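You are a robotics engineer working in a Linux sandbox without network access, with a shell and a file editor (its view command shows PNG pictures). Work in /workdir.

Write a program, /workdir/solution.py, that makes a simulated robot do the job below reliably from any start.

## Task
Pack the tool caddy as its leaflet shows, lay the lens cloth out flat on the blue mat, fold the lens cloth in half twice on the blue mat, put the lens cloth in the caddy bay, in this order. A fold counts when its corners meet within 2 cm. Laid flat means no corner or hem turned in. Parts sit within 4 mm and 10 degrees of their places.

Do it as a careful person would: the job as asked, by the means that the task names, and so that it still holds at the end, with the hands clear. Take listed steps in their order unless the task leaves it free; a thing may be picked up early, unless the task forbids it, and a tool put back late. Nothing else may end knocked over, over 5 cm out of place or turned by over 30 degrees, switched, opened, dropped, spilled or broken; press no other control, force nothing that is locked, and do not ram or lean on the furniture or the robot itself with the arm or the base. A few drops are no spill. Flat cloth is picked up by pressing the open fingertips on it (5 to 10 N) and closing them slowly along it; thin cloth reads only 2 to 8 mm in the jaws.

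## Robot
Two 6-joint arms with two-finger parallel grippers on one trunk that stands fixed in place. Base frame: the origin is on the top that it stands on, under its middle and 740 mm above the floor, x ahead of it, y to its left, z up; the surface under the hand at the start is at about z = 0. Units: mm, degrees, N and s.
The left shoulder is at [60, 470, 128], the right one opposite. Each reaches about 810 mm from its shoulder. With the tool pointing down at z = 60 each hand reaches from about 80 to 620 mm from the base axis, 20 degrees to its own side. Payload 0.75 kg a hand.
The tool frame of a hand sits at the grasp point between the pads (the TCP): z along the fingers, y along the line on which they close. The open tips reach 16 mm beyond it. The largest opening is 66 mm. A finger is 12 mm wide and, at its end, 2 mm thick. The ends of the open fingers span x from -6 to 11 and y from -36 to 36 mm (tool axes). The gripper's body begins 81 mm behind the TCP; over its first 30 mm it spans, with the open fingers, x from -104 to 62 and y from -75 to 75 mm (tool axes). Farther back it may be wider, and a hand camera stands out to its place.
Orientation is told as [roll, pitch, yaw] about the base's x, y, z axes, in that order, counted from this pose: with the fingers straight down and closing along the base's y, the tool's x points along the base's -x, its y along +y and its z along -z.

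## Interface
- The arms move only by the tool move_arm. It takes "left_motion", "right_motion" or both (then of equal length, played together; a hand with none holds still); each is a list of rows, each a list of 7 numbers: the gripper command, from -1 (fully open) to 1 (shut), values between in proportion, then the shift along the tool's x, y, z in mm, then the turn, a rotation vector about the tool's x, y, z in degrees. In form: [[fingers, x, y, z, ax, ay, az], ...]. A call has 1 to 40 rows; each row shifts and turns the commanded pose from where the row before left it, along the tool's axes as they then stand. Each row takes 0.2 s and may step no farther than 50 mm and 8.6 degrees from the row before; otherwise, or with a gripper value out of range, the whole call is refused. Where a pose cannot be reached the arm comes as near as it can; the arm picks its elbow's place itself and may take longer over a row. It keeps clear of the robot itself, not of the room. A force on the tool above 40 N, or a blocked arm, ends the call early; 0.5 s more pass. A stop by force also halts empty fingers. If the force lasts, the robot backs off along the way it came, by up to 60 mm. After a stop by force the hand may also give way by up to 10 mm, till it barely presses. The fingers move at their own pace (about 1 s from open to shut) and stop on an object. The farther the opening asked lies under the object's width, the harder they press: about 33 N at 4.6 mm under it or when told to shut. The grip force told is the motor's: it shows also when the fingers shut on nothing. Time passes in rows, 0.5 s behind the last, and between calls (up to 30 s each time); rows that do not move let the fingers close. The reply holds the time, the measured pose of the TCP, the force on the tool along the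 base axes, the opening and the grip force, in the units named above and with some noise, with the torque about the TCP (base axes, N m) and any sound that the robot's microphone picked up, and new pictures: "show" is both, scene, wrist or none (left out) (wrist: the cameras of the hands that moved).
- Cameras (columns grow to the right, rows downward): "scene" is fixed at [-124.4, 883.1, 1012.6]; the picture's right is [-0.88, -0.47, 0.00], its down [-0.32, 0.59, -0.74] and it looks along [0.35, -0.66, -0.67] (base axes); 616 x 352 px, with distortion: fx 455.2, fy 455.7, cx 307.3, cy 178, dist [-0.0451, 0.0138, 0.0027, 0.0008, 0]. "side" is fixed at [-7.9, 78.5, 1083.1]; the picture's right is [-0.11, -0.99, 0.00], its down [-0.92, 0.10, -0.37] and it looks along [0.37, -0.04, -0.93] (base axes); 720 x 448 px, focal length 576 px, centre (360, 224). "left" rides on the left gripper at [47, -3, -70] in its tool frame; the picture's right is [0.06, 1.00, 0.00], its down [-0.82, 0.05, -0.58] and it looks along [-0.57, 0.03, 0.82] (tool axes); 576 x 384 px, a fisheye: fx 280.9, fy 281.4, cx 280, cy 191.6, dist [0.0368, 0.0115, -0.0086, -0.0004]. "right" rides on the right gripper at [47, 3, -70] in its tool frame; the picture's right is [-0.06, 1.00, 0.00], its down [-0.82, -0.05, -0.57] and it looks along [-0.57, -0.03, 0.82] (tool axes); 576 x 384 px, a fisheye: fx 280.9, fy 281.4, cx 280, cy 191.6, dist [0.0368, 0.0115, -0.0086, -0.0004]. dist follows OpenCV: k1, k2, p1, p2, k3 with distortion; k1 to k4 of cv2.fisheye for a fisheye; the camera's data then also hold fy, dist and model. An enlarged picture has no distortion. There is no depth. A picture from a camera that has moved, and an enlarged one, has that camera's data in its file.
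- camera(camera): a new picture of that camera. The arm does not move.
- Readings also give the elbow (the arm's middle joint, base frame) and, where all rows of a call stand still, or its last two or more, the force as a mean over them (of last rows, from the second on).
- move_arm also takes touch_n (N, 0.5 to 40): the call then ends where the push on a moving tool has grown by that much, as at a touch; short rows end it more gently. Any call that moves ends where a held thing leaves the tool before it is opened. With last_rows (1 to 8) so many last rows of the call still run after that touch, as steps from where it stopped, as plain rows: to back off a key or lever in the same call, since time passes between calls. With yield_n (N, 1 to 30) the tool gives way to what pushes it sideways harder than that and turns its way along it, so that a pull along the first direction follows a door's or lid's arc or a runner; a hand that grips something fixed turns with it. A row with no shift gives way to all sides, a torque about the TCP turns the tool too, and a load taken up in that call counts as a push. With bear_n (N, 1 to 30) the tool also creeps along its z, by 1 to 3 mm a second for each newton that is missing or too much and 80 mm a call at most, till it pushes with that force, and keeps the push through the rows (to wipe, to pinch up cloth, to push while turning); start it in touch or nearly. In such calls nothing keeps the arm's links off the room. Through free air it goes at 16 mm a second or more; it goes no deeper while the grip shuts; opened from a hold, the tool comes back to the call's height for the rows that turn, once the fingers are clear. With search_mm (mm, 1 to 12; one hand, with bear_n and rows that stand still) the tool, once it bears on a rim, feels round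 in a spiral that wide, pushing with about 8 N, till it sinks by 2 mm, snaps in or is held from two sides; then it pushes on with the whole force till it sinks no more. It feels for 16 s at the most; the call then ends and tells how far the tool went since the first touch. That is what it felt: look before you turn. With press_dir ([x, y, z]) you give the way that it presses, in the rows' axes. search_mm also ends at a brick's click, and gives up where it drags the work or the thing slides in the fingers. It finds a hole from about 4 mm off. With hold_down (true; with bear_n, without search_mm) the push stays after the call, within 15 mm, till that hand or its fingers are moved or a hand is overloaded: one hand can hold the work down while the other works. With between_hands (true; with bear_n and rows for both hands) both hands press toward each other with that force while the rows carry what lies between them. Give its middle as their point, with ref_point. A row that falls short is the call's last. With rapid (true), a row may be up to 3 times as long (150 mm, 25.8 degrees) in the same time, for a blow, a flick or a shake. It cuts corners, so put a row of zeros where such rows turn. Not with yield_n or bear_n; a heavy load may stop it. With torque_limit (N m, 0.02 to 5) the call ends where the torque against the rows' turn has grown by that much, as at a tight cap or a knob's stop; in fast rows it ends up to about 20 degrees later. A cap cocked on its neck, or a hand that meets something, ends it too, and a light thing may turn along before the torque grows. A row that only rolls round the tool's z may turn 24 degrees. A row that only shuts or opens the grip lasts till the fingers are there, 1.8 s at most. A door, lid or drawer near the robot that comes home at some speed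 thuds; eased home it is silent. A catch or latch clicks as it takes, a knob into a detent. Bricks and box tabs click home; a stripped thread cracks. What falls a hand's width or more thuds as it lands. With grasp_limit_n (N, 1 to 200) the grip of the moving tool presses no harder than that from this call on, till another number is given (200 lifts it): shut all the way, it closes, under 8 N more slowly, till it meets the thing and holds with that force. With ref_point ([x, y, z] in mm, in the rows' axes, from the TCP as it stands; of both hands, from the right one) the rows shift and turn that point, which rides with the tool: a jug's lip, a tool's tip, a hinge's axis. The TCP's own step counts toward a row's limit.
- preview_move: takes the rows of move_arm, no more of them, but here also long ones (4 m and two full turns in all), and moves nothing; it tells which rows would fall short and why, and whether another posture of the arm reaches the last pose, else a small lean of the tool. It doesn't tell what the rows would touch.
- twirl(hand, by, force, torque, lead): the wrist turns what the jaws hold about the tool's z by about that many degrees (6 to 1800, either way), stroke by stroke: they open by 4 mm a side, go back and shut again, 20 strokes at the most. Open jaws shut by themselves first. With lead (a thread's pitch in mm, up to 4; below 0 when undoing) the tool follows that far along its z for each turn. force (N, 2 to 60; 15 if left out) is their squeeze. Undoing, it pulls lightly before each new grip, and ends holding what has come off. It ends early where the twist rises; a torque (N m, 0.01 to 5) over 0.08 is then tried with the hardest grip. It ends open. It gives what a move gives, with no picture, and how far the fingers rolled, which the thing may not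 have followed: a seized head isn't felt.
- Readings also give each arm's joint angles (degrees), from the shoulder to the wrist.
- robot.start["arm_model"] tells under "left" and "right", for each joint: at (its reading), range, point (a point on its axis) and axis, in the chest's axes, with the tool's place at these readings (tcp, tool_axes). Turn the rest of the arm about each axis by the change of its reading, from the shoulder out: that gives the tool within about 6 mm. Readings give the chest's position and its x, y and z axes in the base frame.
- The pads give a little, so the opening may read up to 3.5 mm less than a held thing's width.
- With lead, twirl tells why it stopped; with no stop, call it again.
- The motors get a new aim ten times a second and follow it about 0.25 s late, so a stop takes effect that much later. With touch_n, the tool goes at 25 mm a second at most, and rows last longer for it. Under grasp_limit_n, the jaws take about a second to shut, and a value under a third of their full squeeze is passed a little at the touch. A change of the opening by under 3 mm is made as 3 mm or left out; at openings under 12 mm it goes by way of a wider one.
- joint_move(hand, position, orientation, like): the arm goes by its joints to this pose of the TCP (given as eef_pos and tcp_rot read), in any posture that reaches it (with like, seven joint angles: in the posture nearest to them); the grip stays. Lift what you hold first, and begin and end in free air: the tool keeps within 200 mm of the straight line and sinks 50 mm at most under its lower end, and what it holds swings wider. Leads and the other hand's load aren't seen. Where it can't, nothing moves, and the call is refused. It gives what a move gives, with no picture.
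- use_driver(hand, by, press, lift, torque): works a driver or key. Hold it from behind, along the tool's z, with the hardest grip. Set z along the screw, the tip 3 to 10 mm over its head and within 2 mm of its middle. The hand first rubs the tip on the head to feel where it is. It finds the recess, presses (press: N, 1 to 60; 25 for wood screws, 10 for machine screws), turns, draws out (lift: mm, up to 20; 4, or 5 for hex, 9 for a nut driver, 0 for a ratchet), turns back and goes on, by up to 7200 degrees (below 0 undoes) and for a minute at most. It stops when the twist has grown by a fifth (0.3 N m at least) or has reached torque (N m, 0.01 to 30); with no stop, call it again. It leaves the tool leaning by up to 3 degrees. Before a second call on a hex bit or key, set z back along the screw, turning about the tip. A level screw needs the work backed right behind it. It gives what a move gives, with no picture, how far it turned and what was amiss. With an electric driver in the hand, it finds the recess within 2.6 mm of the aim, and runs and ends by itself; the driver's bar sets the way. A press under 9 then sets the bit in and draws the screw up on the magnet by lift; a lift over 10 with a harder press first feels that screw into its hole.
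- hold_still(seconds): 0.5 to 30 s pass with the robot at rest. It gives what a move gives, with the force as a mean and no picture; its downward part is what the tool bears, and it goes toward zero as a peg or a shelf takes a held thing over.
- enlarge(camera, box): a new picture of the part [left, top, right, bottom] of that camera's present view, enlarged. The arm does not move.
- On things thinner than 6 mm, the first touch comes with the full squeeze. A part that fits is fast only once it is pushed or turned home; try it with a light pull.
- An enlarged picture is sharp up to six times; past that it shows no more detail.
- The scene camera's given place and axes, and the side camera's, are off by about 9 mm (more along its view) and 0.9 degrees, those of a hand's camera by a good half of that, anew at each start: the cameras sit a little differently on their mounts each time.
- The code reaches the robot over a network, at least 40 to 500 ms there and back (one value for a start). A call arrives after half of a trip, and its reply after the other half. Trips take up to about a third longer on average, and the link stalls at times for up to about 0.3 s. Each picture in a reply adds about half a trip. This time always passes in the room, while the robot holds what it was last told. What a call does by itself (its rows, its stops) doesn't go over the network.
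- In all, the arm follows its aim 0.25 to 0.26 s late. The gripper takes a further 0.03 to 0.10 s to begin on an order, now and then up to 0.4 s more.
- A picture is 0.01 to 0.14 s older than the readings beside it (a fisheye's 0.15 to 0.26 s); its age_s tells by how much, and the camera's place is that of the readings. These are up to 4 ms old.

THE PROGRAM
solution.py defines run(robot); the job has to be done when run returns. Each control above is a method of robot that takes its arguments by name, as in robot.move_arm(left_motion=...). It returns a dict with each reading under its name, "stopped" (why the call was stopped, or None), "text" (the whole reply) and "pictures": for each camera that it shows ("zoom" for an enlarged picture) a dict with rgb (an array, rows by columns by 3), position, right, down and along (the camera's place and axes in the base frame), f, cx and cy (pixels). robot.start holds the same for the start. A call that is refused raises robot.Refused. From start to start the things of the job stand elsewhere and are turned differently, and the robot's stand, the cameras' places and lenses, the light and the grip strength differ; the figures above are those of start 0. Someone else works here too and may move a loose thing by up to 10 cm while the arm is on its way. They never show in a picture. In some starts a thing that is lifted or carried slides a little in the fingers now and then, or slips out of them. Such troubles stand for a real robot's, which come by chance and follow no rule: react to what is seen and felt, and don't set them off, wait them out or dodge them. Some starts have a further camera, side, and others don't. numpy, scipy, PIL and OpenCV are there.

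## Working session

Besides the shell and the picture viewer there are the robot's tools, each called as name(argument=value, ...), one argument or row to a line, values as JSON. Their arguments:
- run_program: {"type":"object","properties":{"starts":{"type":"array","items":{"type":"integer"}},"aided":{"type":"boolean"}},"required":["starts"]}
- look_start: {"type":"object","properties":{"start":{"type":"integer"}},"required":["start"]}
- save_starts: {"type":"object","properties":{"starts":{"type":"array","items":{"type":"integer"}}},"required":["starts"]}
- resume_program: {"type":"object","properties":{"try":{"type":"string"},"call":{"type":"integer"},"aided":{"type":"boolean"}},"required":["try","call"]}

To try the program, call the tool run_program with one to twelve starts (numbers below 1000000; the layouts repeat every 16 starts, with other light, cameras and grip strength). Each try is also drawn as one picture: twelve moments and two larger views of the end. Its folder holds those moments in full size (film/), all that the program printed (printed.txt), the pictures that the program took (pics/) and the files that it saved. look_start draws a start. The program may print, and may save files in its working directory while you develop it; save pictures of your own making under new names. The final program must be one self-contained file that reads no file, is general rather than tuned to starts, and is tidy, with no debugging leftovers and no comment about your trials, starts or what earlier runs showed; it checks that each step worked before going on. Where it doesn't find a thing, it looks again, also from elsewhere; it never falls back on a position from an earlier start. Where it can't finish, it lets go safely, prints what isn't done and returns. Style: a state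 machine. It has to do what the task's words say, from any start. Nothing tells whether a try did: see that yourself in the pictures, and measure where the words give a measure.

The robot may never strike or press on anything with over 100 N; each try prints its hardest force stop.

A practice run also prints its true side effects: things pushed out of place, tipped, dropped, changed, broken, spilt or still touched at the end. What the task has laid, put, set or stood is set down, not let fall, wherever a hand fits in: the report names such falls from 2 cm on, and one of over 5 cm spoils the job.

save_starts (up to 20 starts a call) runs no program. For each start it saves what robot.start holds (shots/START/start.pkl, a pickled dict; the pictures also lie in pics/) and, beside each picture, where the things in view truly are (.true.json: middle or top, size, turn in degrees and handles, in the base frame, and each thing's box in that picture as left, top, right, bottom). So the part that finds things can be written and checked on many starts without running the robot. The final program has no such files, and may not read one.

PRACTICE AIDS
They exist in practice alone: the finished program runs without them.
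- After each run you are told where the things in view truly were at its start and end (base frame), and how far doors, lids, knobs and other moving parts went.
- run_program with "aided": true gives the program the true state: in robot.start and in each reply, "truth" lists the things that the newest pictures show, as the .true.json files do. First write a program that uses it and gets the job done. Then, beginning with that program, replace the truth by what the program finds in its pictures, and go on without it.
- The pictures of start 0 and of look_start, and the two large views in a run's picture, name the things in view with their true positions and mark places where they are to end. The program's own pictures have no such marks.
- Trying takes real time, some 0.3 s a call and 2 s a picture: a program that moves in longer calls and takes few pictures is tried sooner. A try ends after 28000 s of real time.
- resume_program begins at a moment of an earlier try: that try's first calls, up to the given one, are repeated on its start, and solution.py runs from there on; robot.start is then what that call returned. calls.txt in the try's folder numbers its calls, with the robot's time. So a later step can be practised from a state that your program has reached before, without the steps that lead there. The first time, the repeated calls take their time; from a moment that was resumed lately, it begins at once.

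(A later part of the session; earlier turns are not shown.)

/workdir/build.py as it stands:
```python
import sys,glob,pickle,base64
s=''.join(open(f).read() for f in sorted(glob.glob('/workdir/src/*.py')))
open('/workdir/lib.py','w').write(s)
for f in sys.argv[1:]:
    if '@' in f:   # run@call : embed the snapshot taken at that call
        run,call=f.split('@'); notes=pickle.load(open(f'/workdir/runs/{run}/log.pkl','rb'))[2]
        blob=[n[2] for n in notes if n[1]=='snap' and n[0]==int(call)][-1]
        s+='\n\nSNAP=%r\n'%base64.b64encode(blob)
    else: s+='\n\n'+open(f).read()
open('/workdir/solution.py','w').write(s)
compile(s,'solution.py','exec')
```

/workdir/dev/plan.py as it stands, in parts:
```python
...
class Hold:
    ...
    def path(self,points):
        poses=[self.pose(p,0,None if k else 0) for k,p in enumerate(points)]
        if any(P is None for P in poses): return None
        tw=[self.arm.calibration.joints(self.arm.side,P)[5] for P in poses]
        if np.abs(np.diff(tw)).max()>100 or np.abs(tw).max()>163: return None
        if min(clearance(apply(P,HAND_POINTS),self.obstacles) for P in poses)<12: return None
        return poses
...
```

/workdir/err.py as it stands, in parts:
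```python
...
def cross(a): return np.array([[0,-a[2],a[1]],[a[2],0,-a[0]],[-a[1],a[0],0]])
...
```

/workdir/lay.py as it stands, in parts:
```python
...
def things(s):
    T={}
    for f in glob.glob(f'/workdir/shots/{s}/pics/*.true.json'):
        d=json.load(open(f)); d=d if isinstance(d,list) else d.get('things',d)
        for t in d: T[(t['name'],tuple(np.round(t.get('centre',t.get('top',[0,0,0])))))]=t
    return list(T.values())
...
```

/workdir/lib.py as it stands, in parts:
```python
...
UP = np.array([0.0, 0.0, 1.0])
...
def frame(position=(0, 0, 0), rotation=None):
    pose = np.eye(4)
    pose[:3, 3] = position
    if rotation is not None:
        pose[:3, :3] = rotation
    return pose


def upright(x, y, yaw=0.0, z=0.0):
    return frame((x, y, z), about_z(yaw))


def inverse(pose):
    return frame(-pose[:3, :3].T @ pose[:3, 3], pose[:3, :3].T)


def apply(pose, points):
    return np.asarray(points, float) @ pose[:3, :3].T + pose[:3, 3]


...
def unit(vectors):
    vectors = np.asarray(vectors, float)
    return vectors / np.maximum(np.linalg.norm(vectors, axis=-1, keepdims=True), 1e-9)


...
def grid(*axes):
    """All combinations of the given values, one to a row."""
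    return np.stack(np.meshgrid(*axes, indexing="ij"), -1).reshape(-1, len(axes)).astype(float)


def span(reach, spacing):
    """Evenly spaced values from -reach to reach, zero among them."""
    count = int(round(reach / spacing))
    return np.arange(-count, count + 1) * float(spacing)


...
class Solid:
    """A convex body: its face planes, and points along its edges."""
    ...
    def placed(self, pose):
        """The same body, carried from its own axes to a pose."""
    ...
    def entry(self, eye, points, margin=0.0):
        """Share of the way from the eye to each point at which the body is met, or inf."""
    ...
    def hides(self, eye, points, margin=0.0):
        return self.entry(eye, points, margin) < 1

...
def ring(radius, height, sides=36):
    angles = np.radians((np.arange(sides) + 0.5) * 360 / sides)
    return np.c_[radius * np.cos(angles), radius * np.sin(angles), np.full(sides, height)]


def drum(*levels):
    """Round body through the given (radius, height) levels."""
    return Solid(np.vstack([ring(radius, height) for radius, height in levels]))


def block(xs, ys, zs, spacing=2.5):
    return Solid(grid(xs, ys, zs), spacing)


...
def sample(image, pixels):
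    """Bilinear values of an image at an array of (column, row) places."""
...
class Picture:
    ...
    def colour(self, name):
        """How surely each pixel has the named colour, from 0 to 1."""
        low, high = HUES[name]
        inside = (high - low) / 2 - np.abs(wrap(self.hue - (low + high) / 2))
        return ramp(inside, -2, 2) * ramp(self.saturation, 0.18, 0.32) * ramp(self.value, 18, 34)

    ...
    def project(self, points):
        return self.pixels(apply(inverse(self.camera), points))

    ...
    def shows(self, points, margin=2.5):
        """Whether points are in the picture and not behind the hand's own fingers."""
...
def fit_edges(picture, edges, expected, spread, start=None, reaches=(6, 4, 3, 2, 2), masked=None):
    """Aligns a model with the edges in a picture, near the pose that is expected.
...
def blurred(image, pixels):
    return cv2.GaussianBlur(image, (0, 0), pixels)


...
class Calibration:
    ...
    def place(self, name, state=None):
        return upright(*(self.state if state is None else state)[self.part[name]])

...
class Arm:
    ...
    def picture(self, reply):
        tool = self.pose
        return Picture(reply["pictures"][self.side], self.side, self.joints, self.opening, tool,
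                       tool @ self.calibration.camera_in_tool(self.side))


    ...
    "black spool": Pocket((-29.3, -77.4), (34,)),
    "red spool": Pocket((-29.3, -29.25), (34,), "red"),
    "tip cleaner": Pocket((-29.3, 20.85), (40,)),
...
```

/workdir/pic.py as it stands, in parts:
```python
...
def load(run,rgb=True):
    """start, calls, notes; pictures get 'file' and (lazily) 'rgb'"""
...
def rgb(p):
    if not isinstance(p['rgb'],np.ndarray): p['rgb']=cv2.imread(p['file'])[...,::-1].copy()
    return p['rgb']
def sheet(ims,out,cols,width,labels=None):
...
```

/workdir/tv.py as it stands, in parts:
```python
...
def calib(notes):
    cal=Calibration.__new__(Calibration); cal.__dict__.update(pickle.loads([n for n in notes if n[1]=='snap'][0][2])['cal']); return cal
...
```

View /workdir/tmp/a.png

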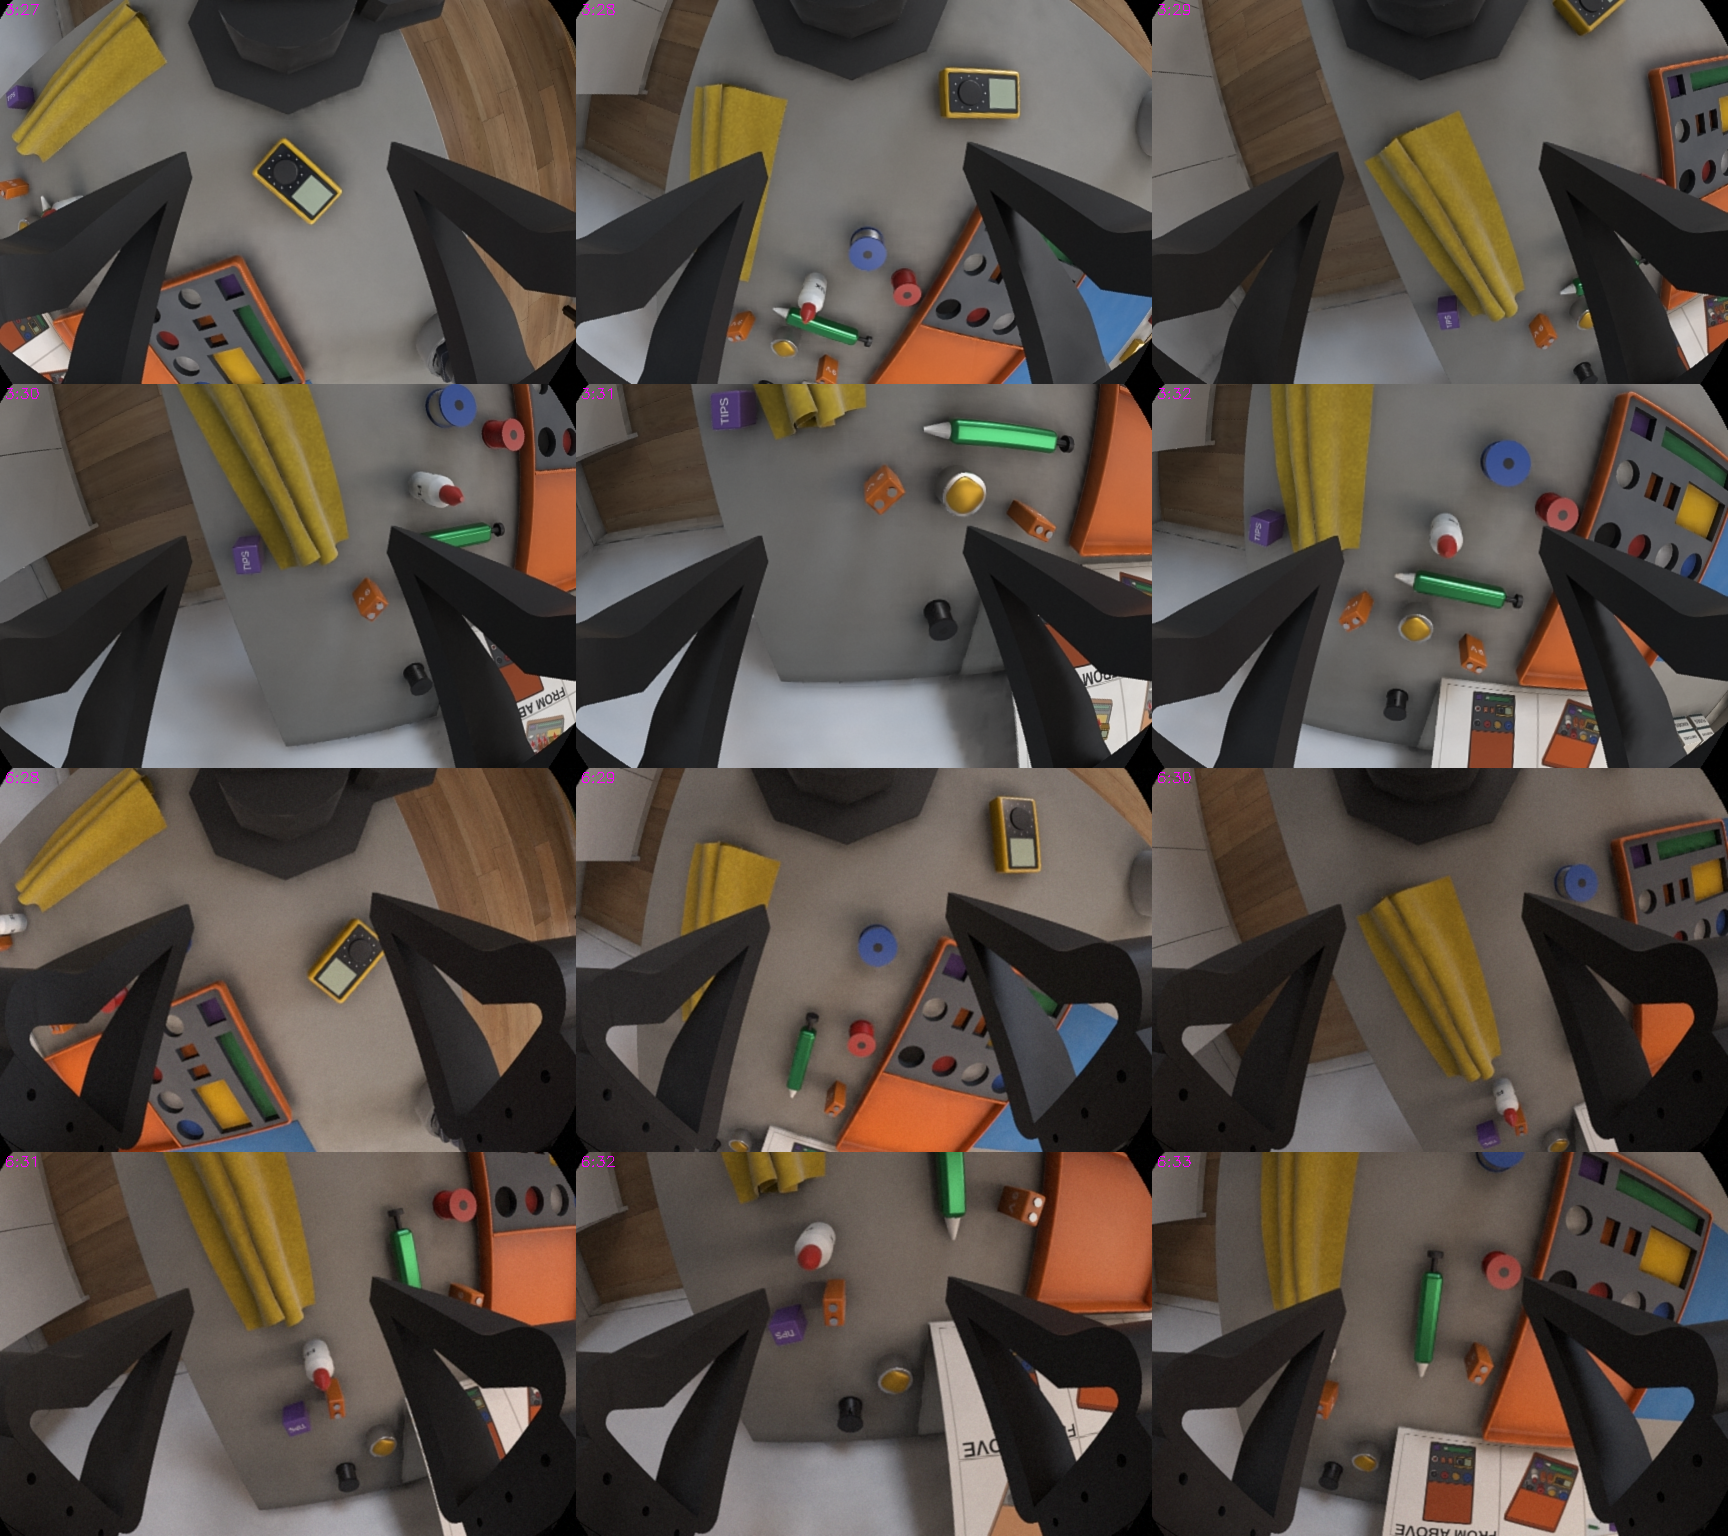

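View /workdir/tmp/lay.png

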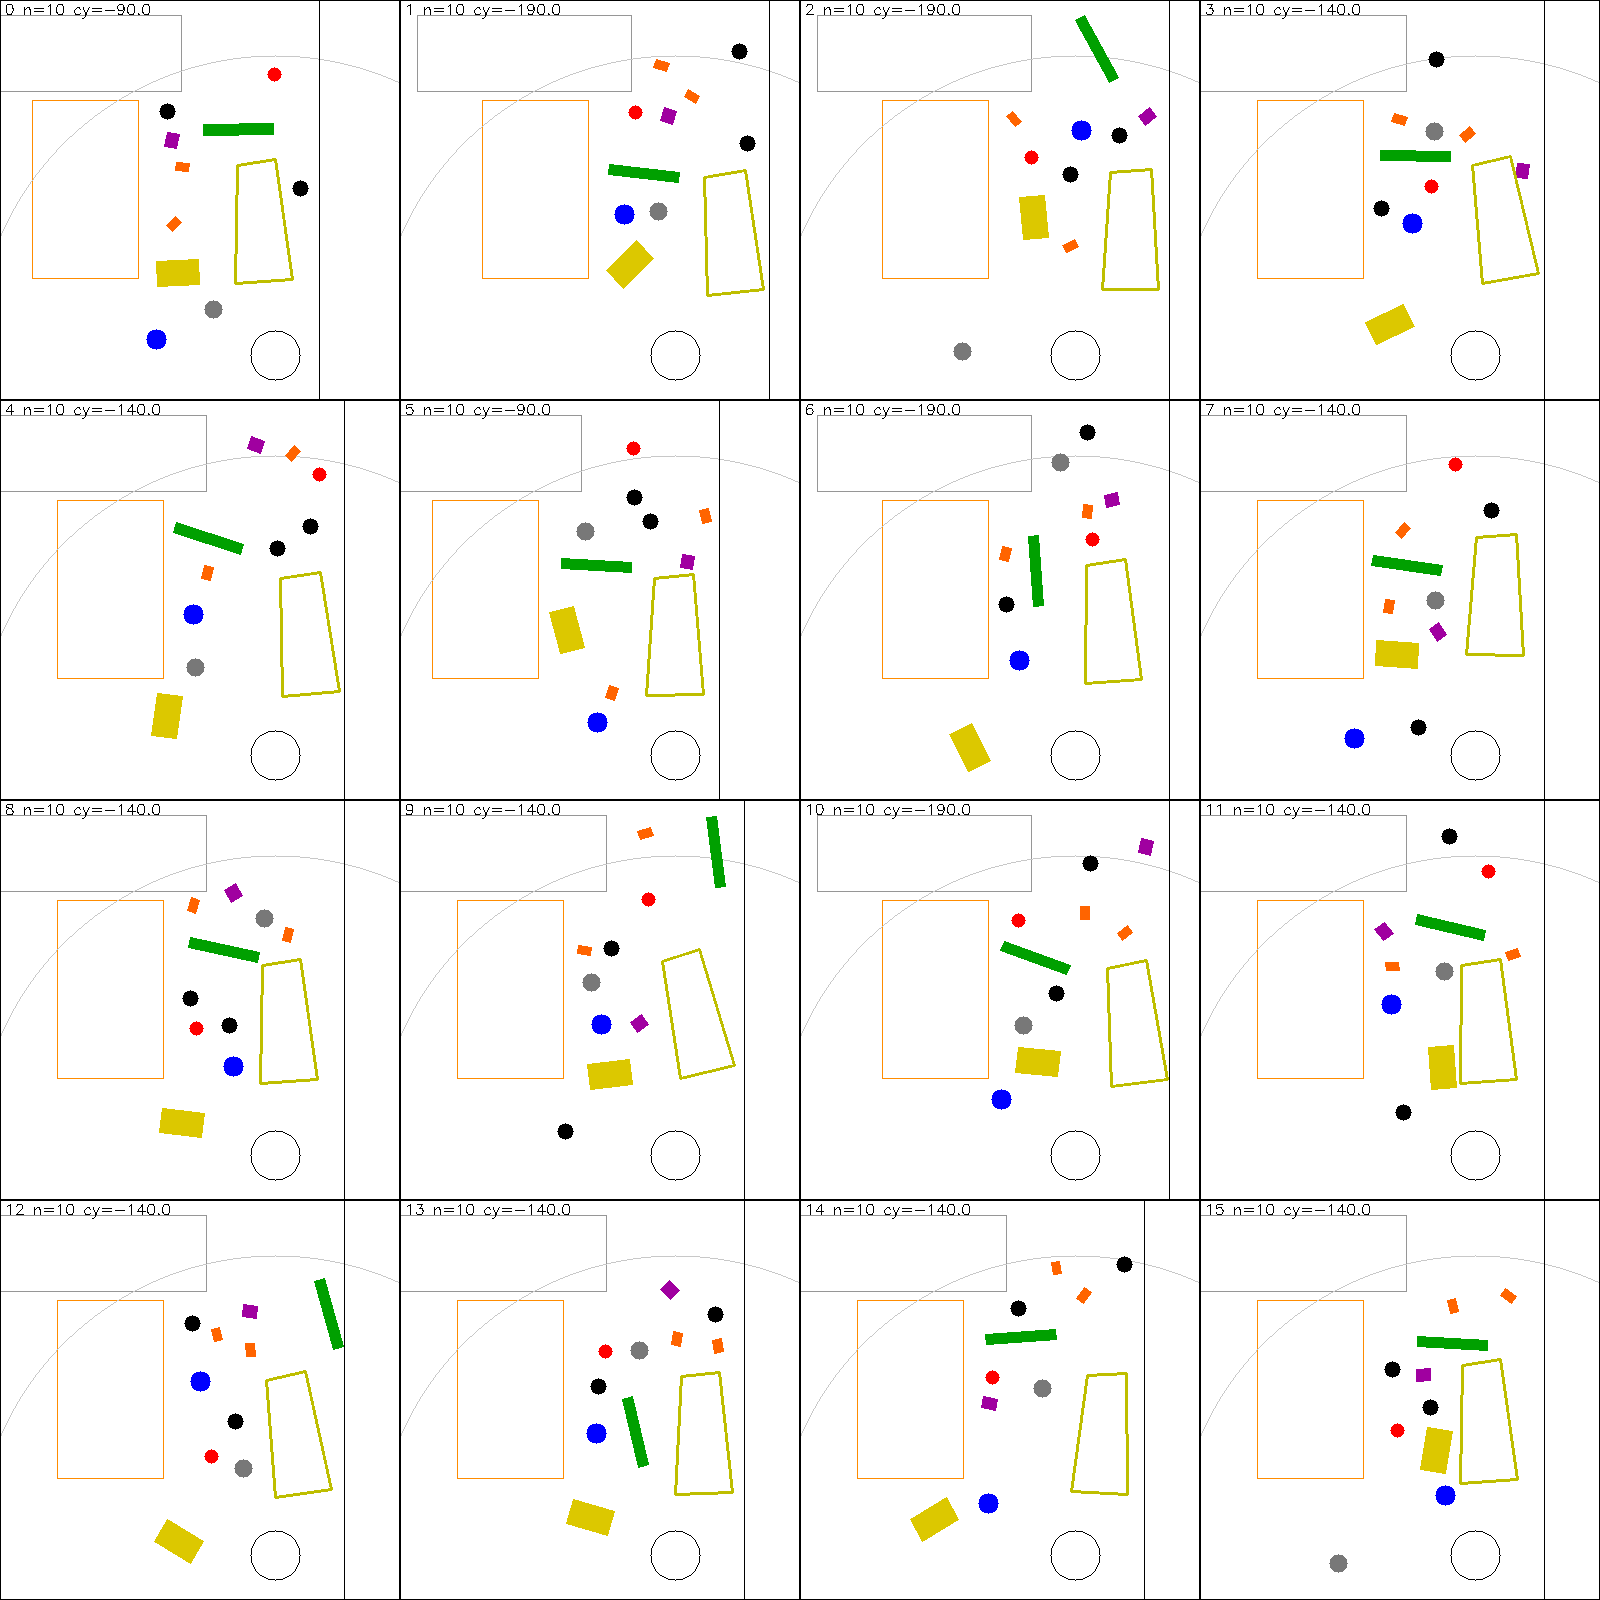

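```bash
cd /workdir && cat > tmp/cv.py <<'E'
import sys; sys.path.insert(0,'/workdir')
import pic,cv2
ims=[];lab=[]
for s in map(int,sys.argv[1:]):
    st,calls,notes=pic.load(f'017_start{s}')
    for n in notes:
        if n[1]=='close':
            ims.append(pic.rgb(calls[n[0]-1][2]['pictures']['right'])[10:260,165:415]); lab.append(f'{s}:{n[0]}')
pic.sheet(ims,'tmp/a.png',5,1750,lab)
E
python3 tmp/cv.py 3 7; python3 - <<'E'
import sys; sys.path.insert(0,'/workdir')
import pic
st,calls,notes=pic.load('017_start3')
for n in notes:
    if n[1]=='close': print(n[2])
E
```

```text
{'name': 'wire spool', 'centre': [652.0, -392.0, 17.0], 'size': [32.0, 32.0, 34.0], 'yaw': 71.0, 'tilt': 0, 'foot_top_z': [0.0, 34.0]}
{'name': 'meter battery', 'centre': [531.0, -319.0, 24.0], 'size': [17.0, 26.0, 48.0], 'yaw': -20.0, 'tilt': 0, 'foot_top_z': [0.0, 48.0]}
{'name': 'tip cleaner', 'centre': [507.0, -389.0, 14.0], 'size': [38.0, 38.0, 28.0], 'yaw': 89.0, 'tilt': 0, 'foot_top_z': [0.0, 28.0]}
{'name': 'meter battery', 'centre': [501.0, -455.0, 24.0], 'size': [17.0, 26.0, 48.0], 'yaw': 43.0, 'tilt': 0, 'foot_top_z': [0.0, 48.0]}
{'name': 'solder pump', 'centre': [458.0, -351.0, 11.0], 'size': [140.0, 21.0, 21.0], 'yaw': -91.0, 'tilt': 0, 'foot_top_z': [0.0, 21.0]}
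{'name': 'tip pack', 'centre': [428.0, -565.0, 17.0], 'size': [28.0, 24.0, 34.0], 'yaw': 172.0, 'tilt': 2, 'foot_top_z': [0.0, 35.0]}
{'name': 'flux bottle', 'centre': [398.0, -382.0, 39.0], 'size': [28.0, 28.0, 78.0], 'yaw': 126.0, 'tilt': 0, 'foot_top_z': [0.0, 78.0]}
{'name': 'wire spool', 'centre': [353.0, -282.0, 17.0], 'size': [32.0, 32.0, 34.0], 'yaw': -88.0, 'tilt': 0, 'foot_top_z': [0.0, 34.0]}
{'name': 'solder spool', 'centre': [323.0, -344.0, 15.0], 'size': [40.0, 40.0, 30.0], 'yaw': 113.0, 'tilt': 0, 'foot_top_z': [0.0, 30.0]}
{'name': 'pocket multimeter', 'centre': [121.0, -300.0, 15.0], 'size': [84.0, 50.0, 29.0], 'yaw': -65.0, 'tilt': 0, 'foot_top_z': [0.0, 29.0]}
```

View /workdir/tmp/a.png

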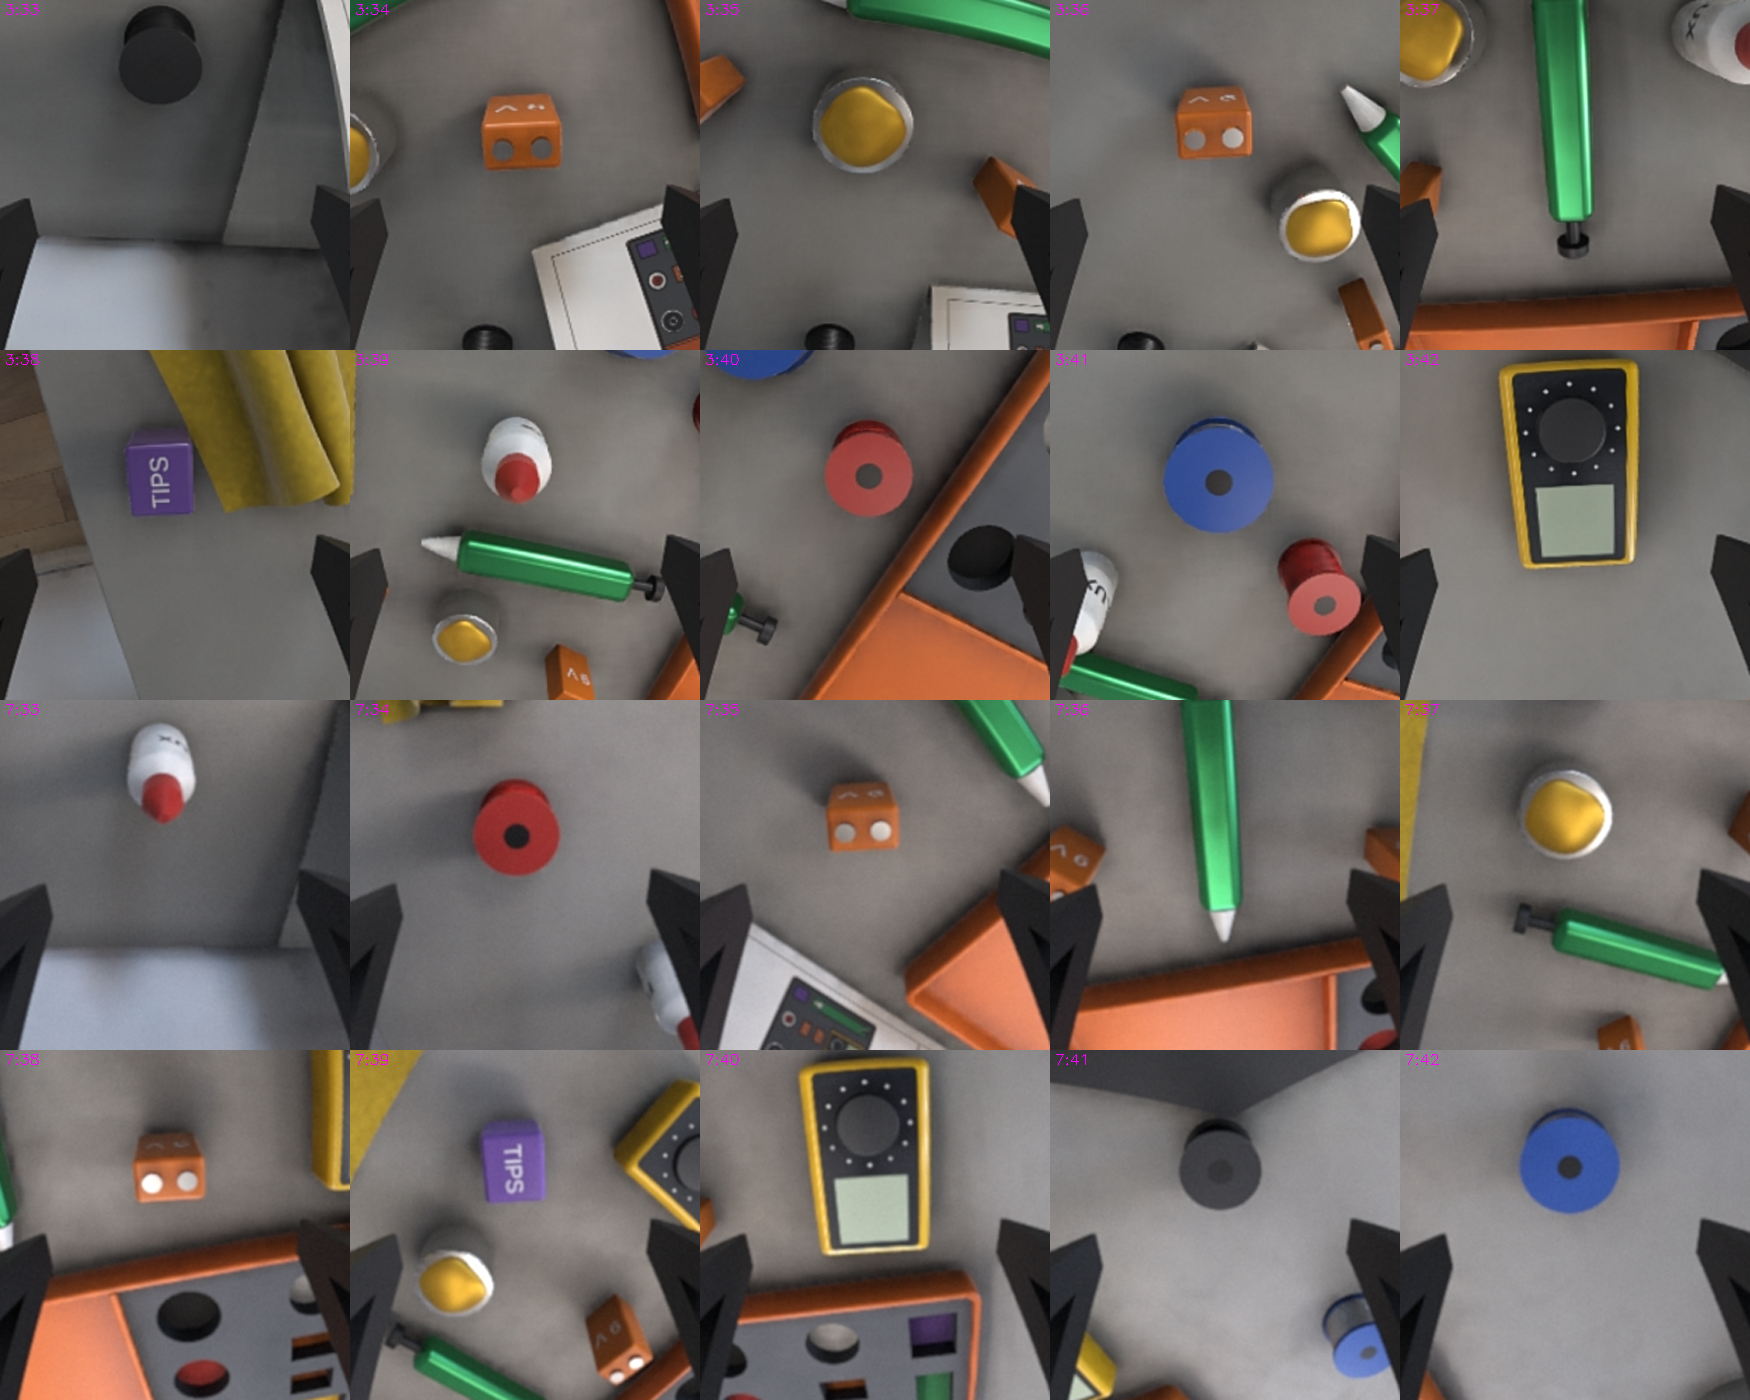

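```bash
cd /workdir && python3 - <<'E'
import lay
for t in lay.things(0): print({k:v for k,v in t.items() if k!='box'})
E
cat runs/017_start7/calls.txt | sed -n 30,45p; ls runs/017_start7
```

```text
{'name': 'solder pump', 'centre': [511.0, -397.0, 11.0], 'size': [140.0, 21.0, 21.0], 'yaw': 91.0, 'tilt': 0, 'foot_top_z': [0.0, 21.0]}
{'name': 'tip pack', 'centre': [489.0, -264.0, 17.0], 'size': [28.0, 24.0, 34.0], 'yaw': 170.0, 'tilt': 0, 'foot_top_z': [0.0, 34.0]}
{'name': 'pocket multimeter', 'centre': [224.0, -276.0, 15.0], 'size': [84.0, 50.0, 29.0], 'yaw': -86.0, 'tilt': 0, 'foot_top_z': [0.0, 29.0]}
{'name': 'meter battery', 'centre': [436.0, -285.0, 24.0], 'size': [17.0, 26.0, 48.0], 'yaw': -5.0, 'tilt': 0, 'foot_top_z': [0.0, 48.0]}
{'name': 'meter battery', 'centre': [322.0, -268.0, 24.0], 'size': [17.0, 26.0, 48.0], 'yaw': 44.0, 'tilt': 0, 'foot_top_z': [0.0, 48.0]}
{'name': 'flux bottle', 'centre': [621.0, -468.0, 39.0], 'size': [28.0, 28.0, 78.0], 'yaw': 178.0, 'tilt': 0, 'foot_top_z': [0.0, 78.0]}
{'name': 'solder spool', 'centre': [91.0, -232.0, 15.0], 'size': [40.0, 40.0, 30.0], 'yaw': -4.0, 'tilt': 0, 'foot_top_z': [0.0, 30.0]}
{'name': 'tip cleaner', 'centre': [152.0, -346.0, 14.0], 'size': [38.0, 38.0, 28.0], 'yaw': 83.0, 'tilt': 0, 'foot_top_z': [0.0, 28.0]}
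{'name': 'wire spool', 'centre': [394.0, -521.0, 17.0], 'size': [32.0, 32.0, 34.0], 'yaw': -64.0, 'tilt': 0, 'foot_top_z': [0.0, 34.0]}
{'name': 'wire spool', 'centre': [547.0, -254.0, 17.0], 'size': [32.0, 32.0, 34.0], 'yaw': -142.0, 'tilt': 0, 'foot_top_z': [0.0, 34.0]}
{'name': 'lens cloth', 'centre': [325.0, -440.0, 11.0], 'corners': [[203.0, -391.0, 1.0], [212.0, -504.0, 1.0], [451.0, -471.0, 1.0], [439.0, -394.0, 1.0]], 'top_z': 40.0, 'own_corners': [[203.0, -391.0, 1.0], [212.0, -504.0, 1.0], [451.0, -471.0, 1.0], [439.0, -394.0, 1.0]], 'lies_open': 0.42}
{'name': 'blue mat', 'top': [370.0, 190.0, 2.0], 'size': [310.0, 310.0], 'yaw': -90.0}
{'name': 'caddy bay', 'top': [482.0, -90.0, 7.0], 'size': [200.0, 164.0], 'yaw': -90.0}
{'name': 'diode box', 'centre': [380.0, 395.0, 11.0], 'size': [36.0, 62.0, 21.0], 'yaw': -86.0, 'tilt': 0, 'foot_top_z': [0.0, 21.0]}
{'name': 'brown mailer right inner wall', 'centre': [320.0, 478.0, 2.0], 'handles': [[320.0, 458.0, 2.0]], 'moves': 'turns', 'axis': [-1.0, 0.0, 0.0], 'pivot': [320.0, 507.0, 2.0], 'now': 0.0, 'shut_open': [90.0, 0.0]}
{'name': 'brown mailer right back ear', 'centre': [402.0, 551.0, 2.0], 'handles': [[398.0, 533.0, 2.0]], 'moves': 'turns', 'axis': [-1.0, 0.0, 0.0], 'pivot': [404.0, 575.0, 2.0], 'now': 0.0, 'shut_open': [90.0, 0.0]}
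30 114.9 s move_arm
31 117.2 s move_arm
32 119.7 s move_arm
33 123.0 s move_arm
34 125.3 s move_arm
35 128.4 s move_arm
36 131.3 s move_arm
37 135.1 s move_arm
38 138.9 s move_arm
39 142.0 s move_arm
40 145.3 s move_arm
41 149.2 s move_arm
42 151.8 s move_arm
43 157.3 s move_arm
44 159.6 s move_arm
45 161.1 s move_arm
calls.txt
film
film.png
log.pkl
pics
printed.txt
solution.py
```

View /workdir/start0/pics/000_side.png

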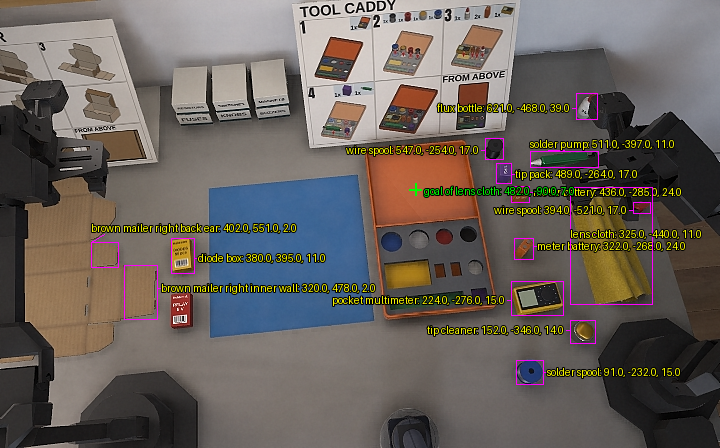

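```bash
cd /workdir
cat > tmp/zoomparts.py <<'E'
import sys; sys.path.insert(0,'/workdir')
import pic,tv,cv2
from lib import *
# side-ish views of each part, rectified to a pinhole with mm grid on the vertical plane through its centre
ims=[];lab=[]
best={}
for s in range(12):
    st,calls,notes=pic.load(f'017_start{s}'); cal=tv.calib(notes)
    maty=round((cal.place('mat')[1,3]-40)/50)*50+40; toW=cal.place('caddy')@inverse(upright(392,maty-280))
    T=[n[2] for n in notes if n[1]=='close']
    for n in notes:
        if n[1] in('close','survey'):
            r=calls[n[0]-1][2]; P=None
            for t in T:
                if P is None: P=tv.picture(cal,r,'right')
                c=apply(toW,t['centre']); d=c-P.camera[:3,3]; el=np.degrees(np.arctan2(-d[2],np.hypot(*d[:2])))
                pts=c+grid((-1,1),(-1,1),(-1,1))*np.array([max(t['size'][:2])]*2+[t['size'][2]])/2
                if el<52 and P.shows(pts).all(): best.setdefault(t['name'],[]).append((np.linalg.norm(d)+el*2,s,n[0],c,P,t))
for name,L in best.items():
    for _,s,n,c,P,t in sorted(L,key=lambda a:a[0])[:3]:
        d=unit(c-P.camera[:3,3]); r=unit(np.cross(d,UP)); u=np.cross(r,d); h=max(t['size'])*0.5+14
        g=grid(np.linspace(h,-h,280),np.linspace(-h,h,280)); px=P.project(c+g[:,:1]*u+g[:,1:]*r)
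        ims.append(np.clip(cv2.remap(P.rgb,px.reshape(280,280,2).astype(np.float32),None,cv2.INTER_CUBIC)*1.3,0,255).astype(np.uint8)); lab.append(f'{s}:{n} el{np.degrees(np.arcsin(-d[2])):.0f} h{h:.0f}')
pic.sheet(ims,'tmp/a.png',6,1680,lab)
E
python3 tmp/zoomparts.py
```

```text
(no output)
```

View /workdir/tmp/a.png

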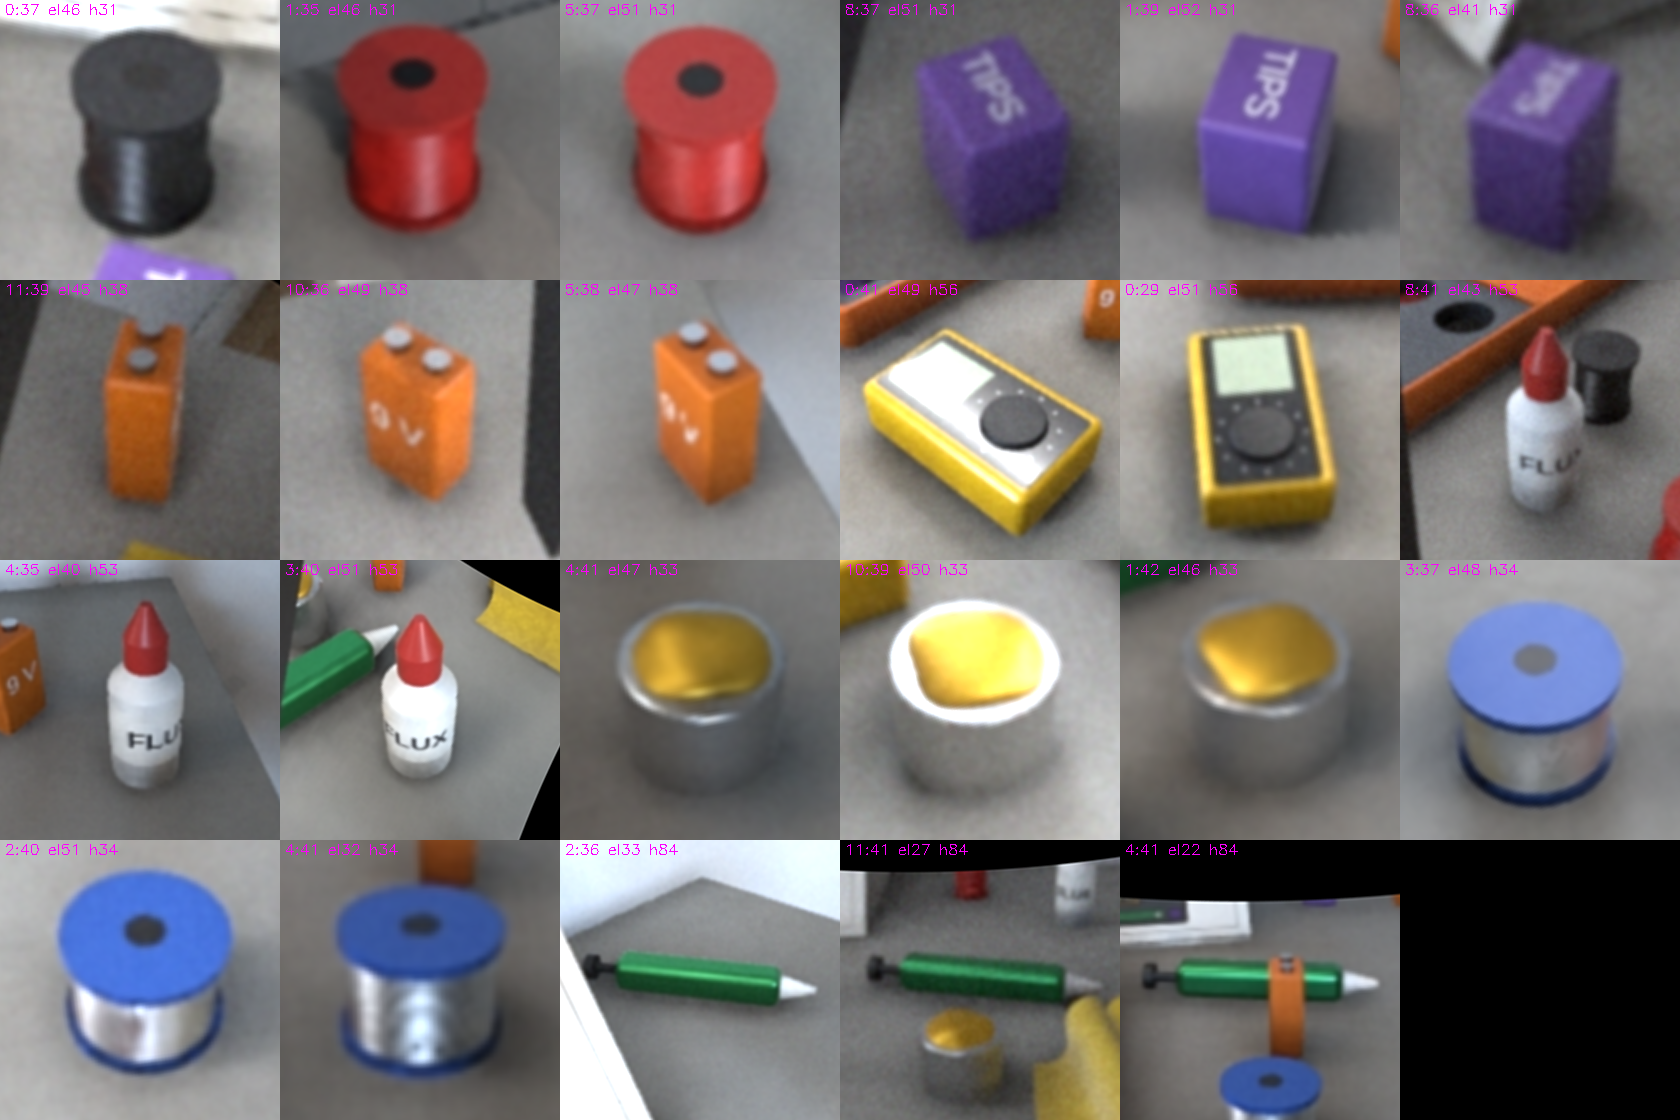

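```bash
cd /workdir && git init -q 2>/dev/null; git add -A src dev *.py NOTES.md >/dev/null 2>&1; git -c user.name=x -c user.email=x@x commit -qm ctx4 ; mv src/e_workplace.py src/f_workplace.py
cat > src/e_parts.py <<'E'


# ---------------------------------------------------------------- the parts

def rounded_block(length, width, height, radius):
    """A block that stands on its origin, its edges rounded off."""
    half = np.array([length, width, height]) / 2
    insets = [radius * np.roll((0.0, 0.8, 0.8), shift) for shift in range(3)]
    insets += [radius * np.roll((0.3, 0.3, 1.0), shift) for shift in range(3)]
    corners = np.vstack([(half - inset) * grid((-1, 1), (-1, 1), (-1, 1)) for inset in insets])
    return Solid(corners + half[2] * UP)


def rod(height, *levels, sides=36):
    """A body that lies along x at a height, through the given (radius, x) levels."""
    points = np.vstack([ring(radius, x, sides) for radius, x in levels])
    return Solid(points[:, (2, 0, 1)] + height * UP)


def spool(radius, height, colour, wire):
    return [(drum((radius, height - 2), (radius, height)), colour),
            (drum((radius - 2, 2), (radius - 2, height - 2)), wire),
            (drum((radius, 0), (radius, 2)), colour)]


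def patch(xs, ys, height):
    """A flat mark on a level face."""
    return block(xs, ys, (height, height + 0.05))


@dataclass(eq=False)
class Shape:
    """What a part looks like. Its axes stand under its middle, with x along its length."""

    pieces: list            # (solid, colour); the first colour is the telling one
    size: tuple
    period: float           # the turn after which it looks the same; 0 if it is round
    grip_height: float      # of the fingertips, when they hold it

    def __post_init__(self):
        self.colour = self.pieces[0][1]
        self.hull = Solid(np.vstack([solid.corners for solid, _ in self.pieces]), spacing=5)
        self.middle = self.size[2] / 2 * UP

    def edges(self, eye):
        found = []
        for solid, _ in self.pieces:
            points, tangents = solid.edges(eye)
            lifted = points + 0.6 * unit(eye - points)
            free = ~np.any([other.hides(eye, lifted) for other, _ in self.pieces], axis=0)
            found.append((points[free], tangents[free]))
        return tuple(np.vstack(arrays) for arrays in zip(*found))

    def marks(self, eye):
        """Points on the part that show each colour, and points just outside its outline."""
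        sight = unit(self.middle - eye)
        across = unit(np.cross(sight, (0.6, 0.8, 0.01)))
        reach = np.linalg.norm(self.size) / 2 + 7
        spacing = np.sqrt(self.size[0] * self.size[1]) / 12
        targets = self.middle + grid(span(reach, spacing), span(reach, spacing)) @ [across, np.cross(sight, across)]
        entries = np.array([solid.entry(eye, targets) for solid, _ in self.pieces])
        share, first = entries.min(0), entries.argmin(0)
        hit = np.isfinite(share)
        points = eye + share[hit, None] * (targets[hit] - eye)
        colours = np.array([colour for _, colour in self.pieces])[first[hit]]
        halo = np.isfinite(self.hull.entry(eye, targets, 6)) & ~np.isfinite(self.hull.entry(eye, targets, 1.5))
        return {colour: points[colours == colour] for colour in set(colours) if colour}, targets[halo]


SHAPES = {
    "black spool": Shape(spool(16, 34, "dark", "dark"), (32, 32, 34), 0, 17),
    "red spool": Shape(spool(16, 34, "red", "red"), (32, 32, 34), 0, 17),
    "solder spool": Shape(spool(20, 30, "blue", ""), (40, 40, 30), 0, 15),
    "tip cleaner": Shape([(drum((15.5, 24), (13, 26.3), (7, 28)), "yellow"),
                          (drum((19, 0), (19, 23), (18, 24)), "plain")], (38, 38, 28), 0, 14),
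    "flux bottle": Shape([(drum((7, 52), (7, 64), (1.7, 78)), "red"),
                          (drum((14, 0), (14, 45), (7, 52)), "light")], (28, 28, 78), 0, 26),
    "battery": Shape([(rounded_block(17, 26, 45, 1.5), "orange")]
                     + [(drum((3.7, 45), (3.7, 48)).placed(frame((0, y, 0))), "") for y in (-6.5, 6.5)],
                     (17, 26, 48), 180, 24),
    "multimeter": Shape([(rounded_block(84, 50, 26, 3.0), "yellow"), (patch((-38, 38), (-21, 21), 26), "plain"),
                         (patch((-35, -3), (-17, 17), 26.1), "light"),
                         (drum((12, 26), (12, 29)).placed(frame((17, 0, 0))), "dark")], (84, 50, 29), 360, 14),
    "tip pack": Shape([(rounded_block(28, 24, 34, 1.5), "purple")], (28, 24, 34), 180, 17),
    "solder pump": Shape([(rod(10.5, (11.3, -49), (11.3, 49), sides=8), "green"),
                          (rod(10.5, (6, 49), (1.7, 70)), "light"), (rod(10.5, (2.5, -64), (2.5, -49)), "dark"),
                          (rod(10.5, (7.5, -70), (7.5, -64)), "dark")], (140, 21, 21), 360, 6),
}
E
python3 build.py; cat > pdata.py <<'E'
"""parts data of run 017: yields (start, kind, Picture, truth list in own world)"""
import pic,tv
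from lib import *
KIND={'meter battery':'battery','pocket multimeter':'multimeter'}
def load(s):
    st,calls,notes=pic.load(f'017_start{s}'); cal=tv.calib(notes)
    maty=round((cal.place('mat')[1,3]-40)/50)*50+40; toW=cal.place('caddy')@inverse(upright(392,maty-280))
    T=[]
    for n in notes:
        if n[1]=='close':
            t=n[2]; P=tv.picture(cal,calls[n[0]-1][2],'right'); name=KIND.get(t['name'],t['name']); pose=toW@upright(*t['centre'][:2],t['yaw'])
            if name=='wire spool': name='red spool' if sample(blurred(P.colour('red'),15),P.project(apply(pose,[(0,0,30)]))).mean()>0.2 else 'black spool'
            T.append((name,pose,P,n[0]))
    S=[tv.picture(cal,calls[n[0]-1][2],'right') for n in notes if n[1]=='survey']
    return cal,T,S
def overlay(P,shape,pose,size=280,pad=8):
    eye=P.camera[:3,3]; c=apply(pose,shape.middle); d=unit(c-eye); r=unit(np.cross(d,P.camera[:3,1])); u=np.cross(r,d); h=max(shape.size)*0.55+pad
    g=grid(np.linspace(h,-h,size),np.linspace(-h,h,size)); px=P.project(c+g[:,:1]*u+g[:,1:]*r)
    im=np.clip(cv2.remap(P.rgb,px.reshape(size,size,2).astype(np.float32),None,cv2.INTER_CUBIC)*1.3,0,255).astype(np.uint8)
    pts=apply(pose,shape.edges(apply(inverse(pose),eye))[0])-eye; q=eye+pts*(np.linalg.norm(c-eye)/(pts@d))[:,None]-c
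    for x,y in zip(q@r,q@u): cv2.circle(im,(int((x+h)/(2*h)*(size-1)*16),int((h-y)/(2*h)*(size-1)*16)),14,(0,255,255),-1,cv2.LINE_AA,4)
    return im
E
cat > tmp/ov.py <<'E'
import sys; sys.path.insert(0,'/workdir')
from pdata import *
ims=[];lab=[]
for s in map(int,sys.argv[1:]):
    cal,T,S=load(s)
    for name,pose,P,n in T:
        sh=SHAPES[name]; f=fit_edges(P,sh.edges,pose,np.diag([3,3,1.5,.3,.3,4])**2,reaches=(8,6,4,3,2,2))
        ims.append(overlay(P,sh,f.pose,350)); lab.append(f'{s}:{n} {f.share:.2f} {f.change[:3].round(1)}')
pic.sheet(ims,'tmp/a.png',5,1750,lab)
E
python3 tmp/ov.py 0 4
```

```text
bash: git: command not found
```

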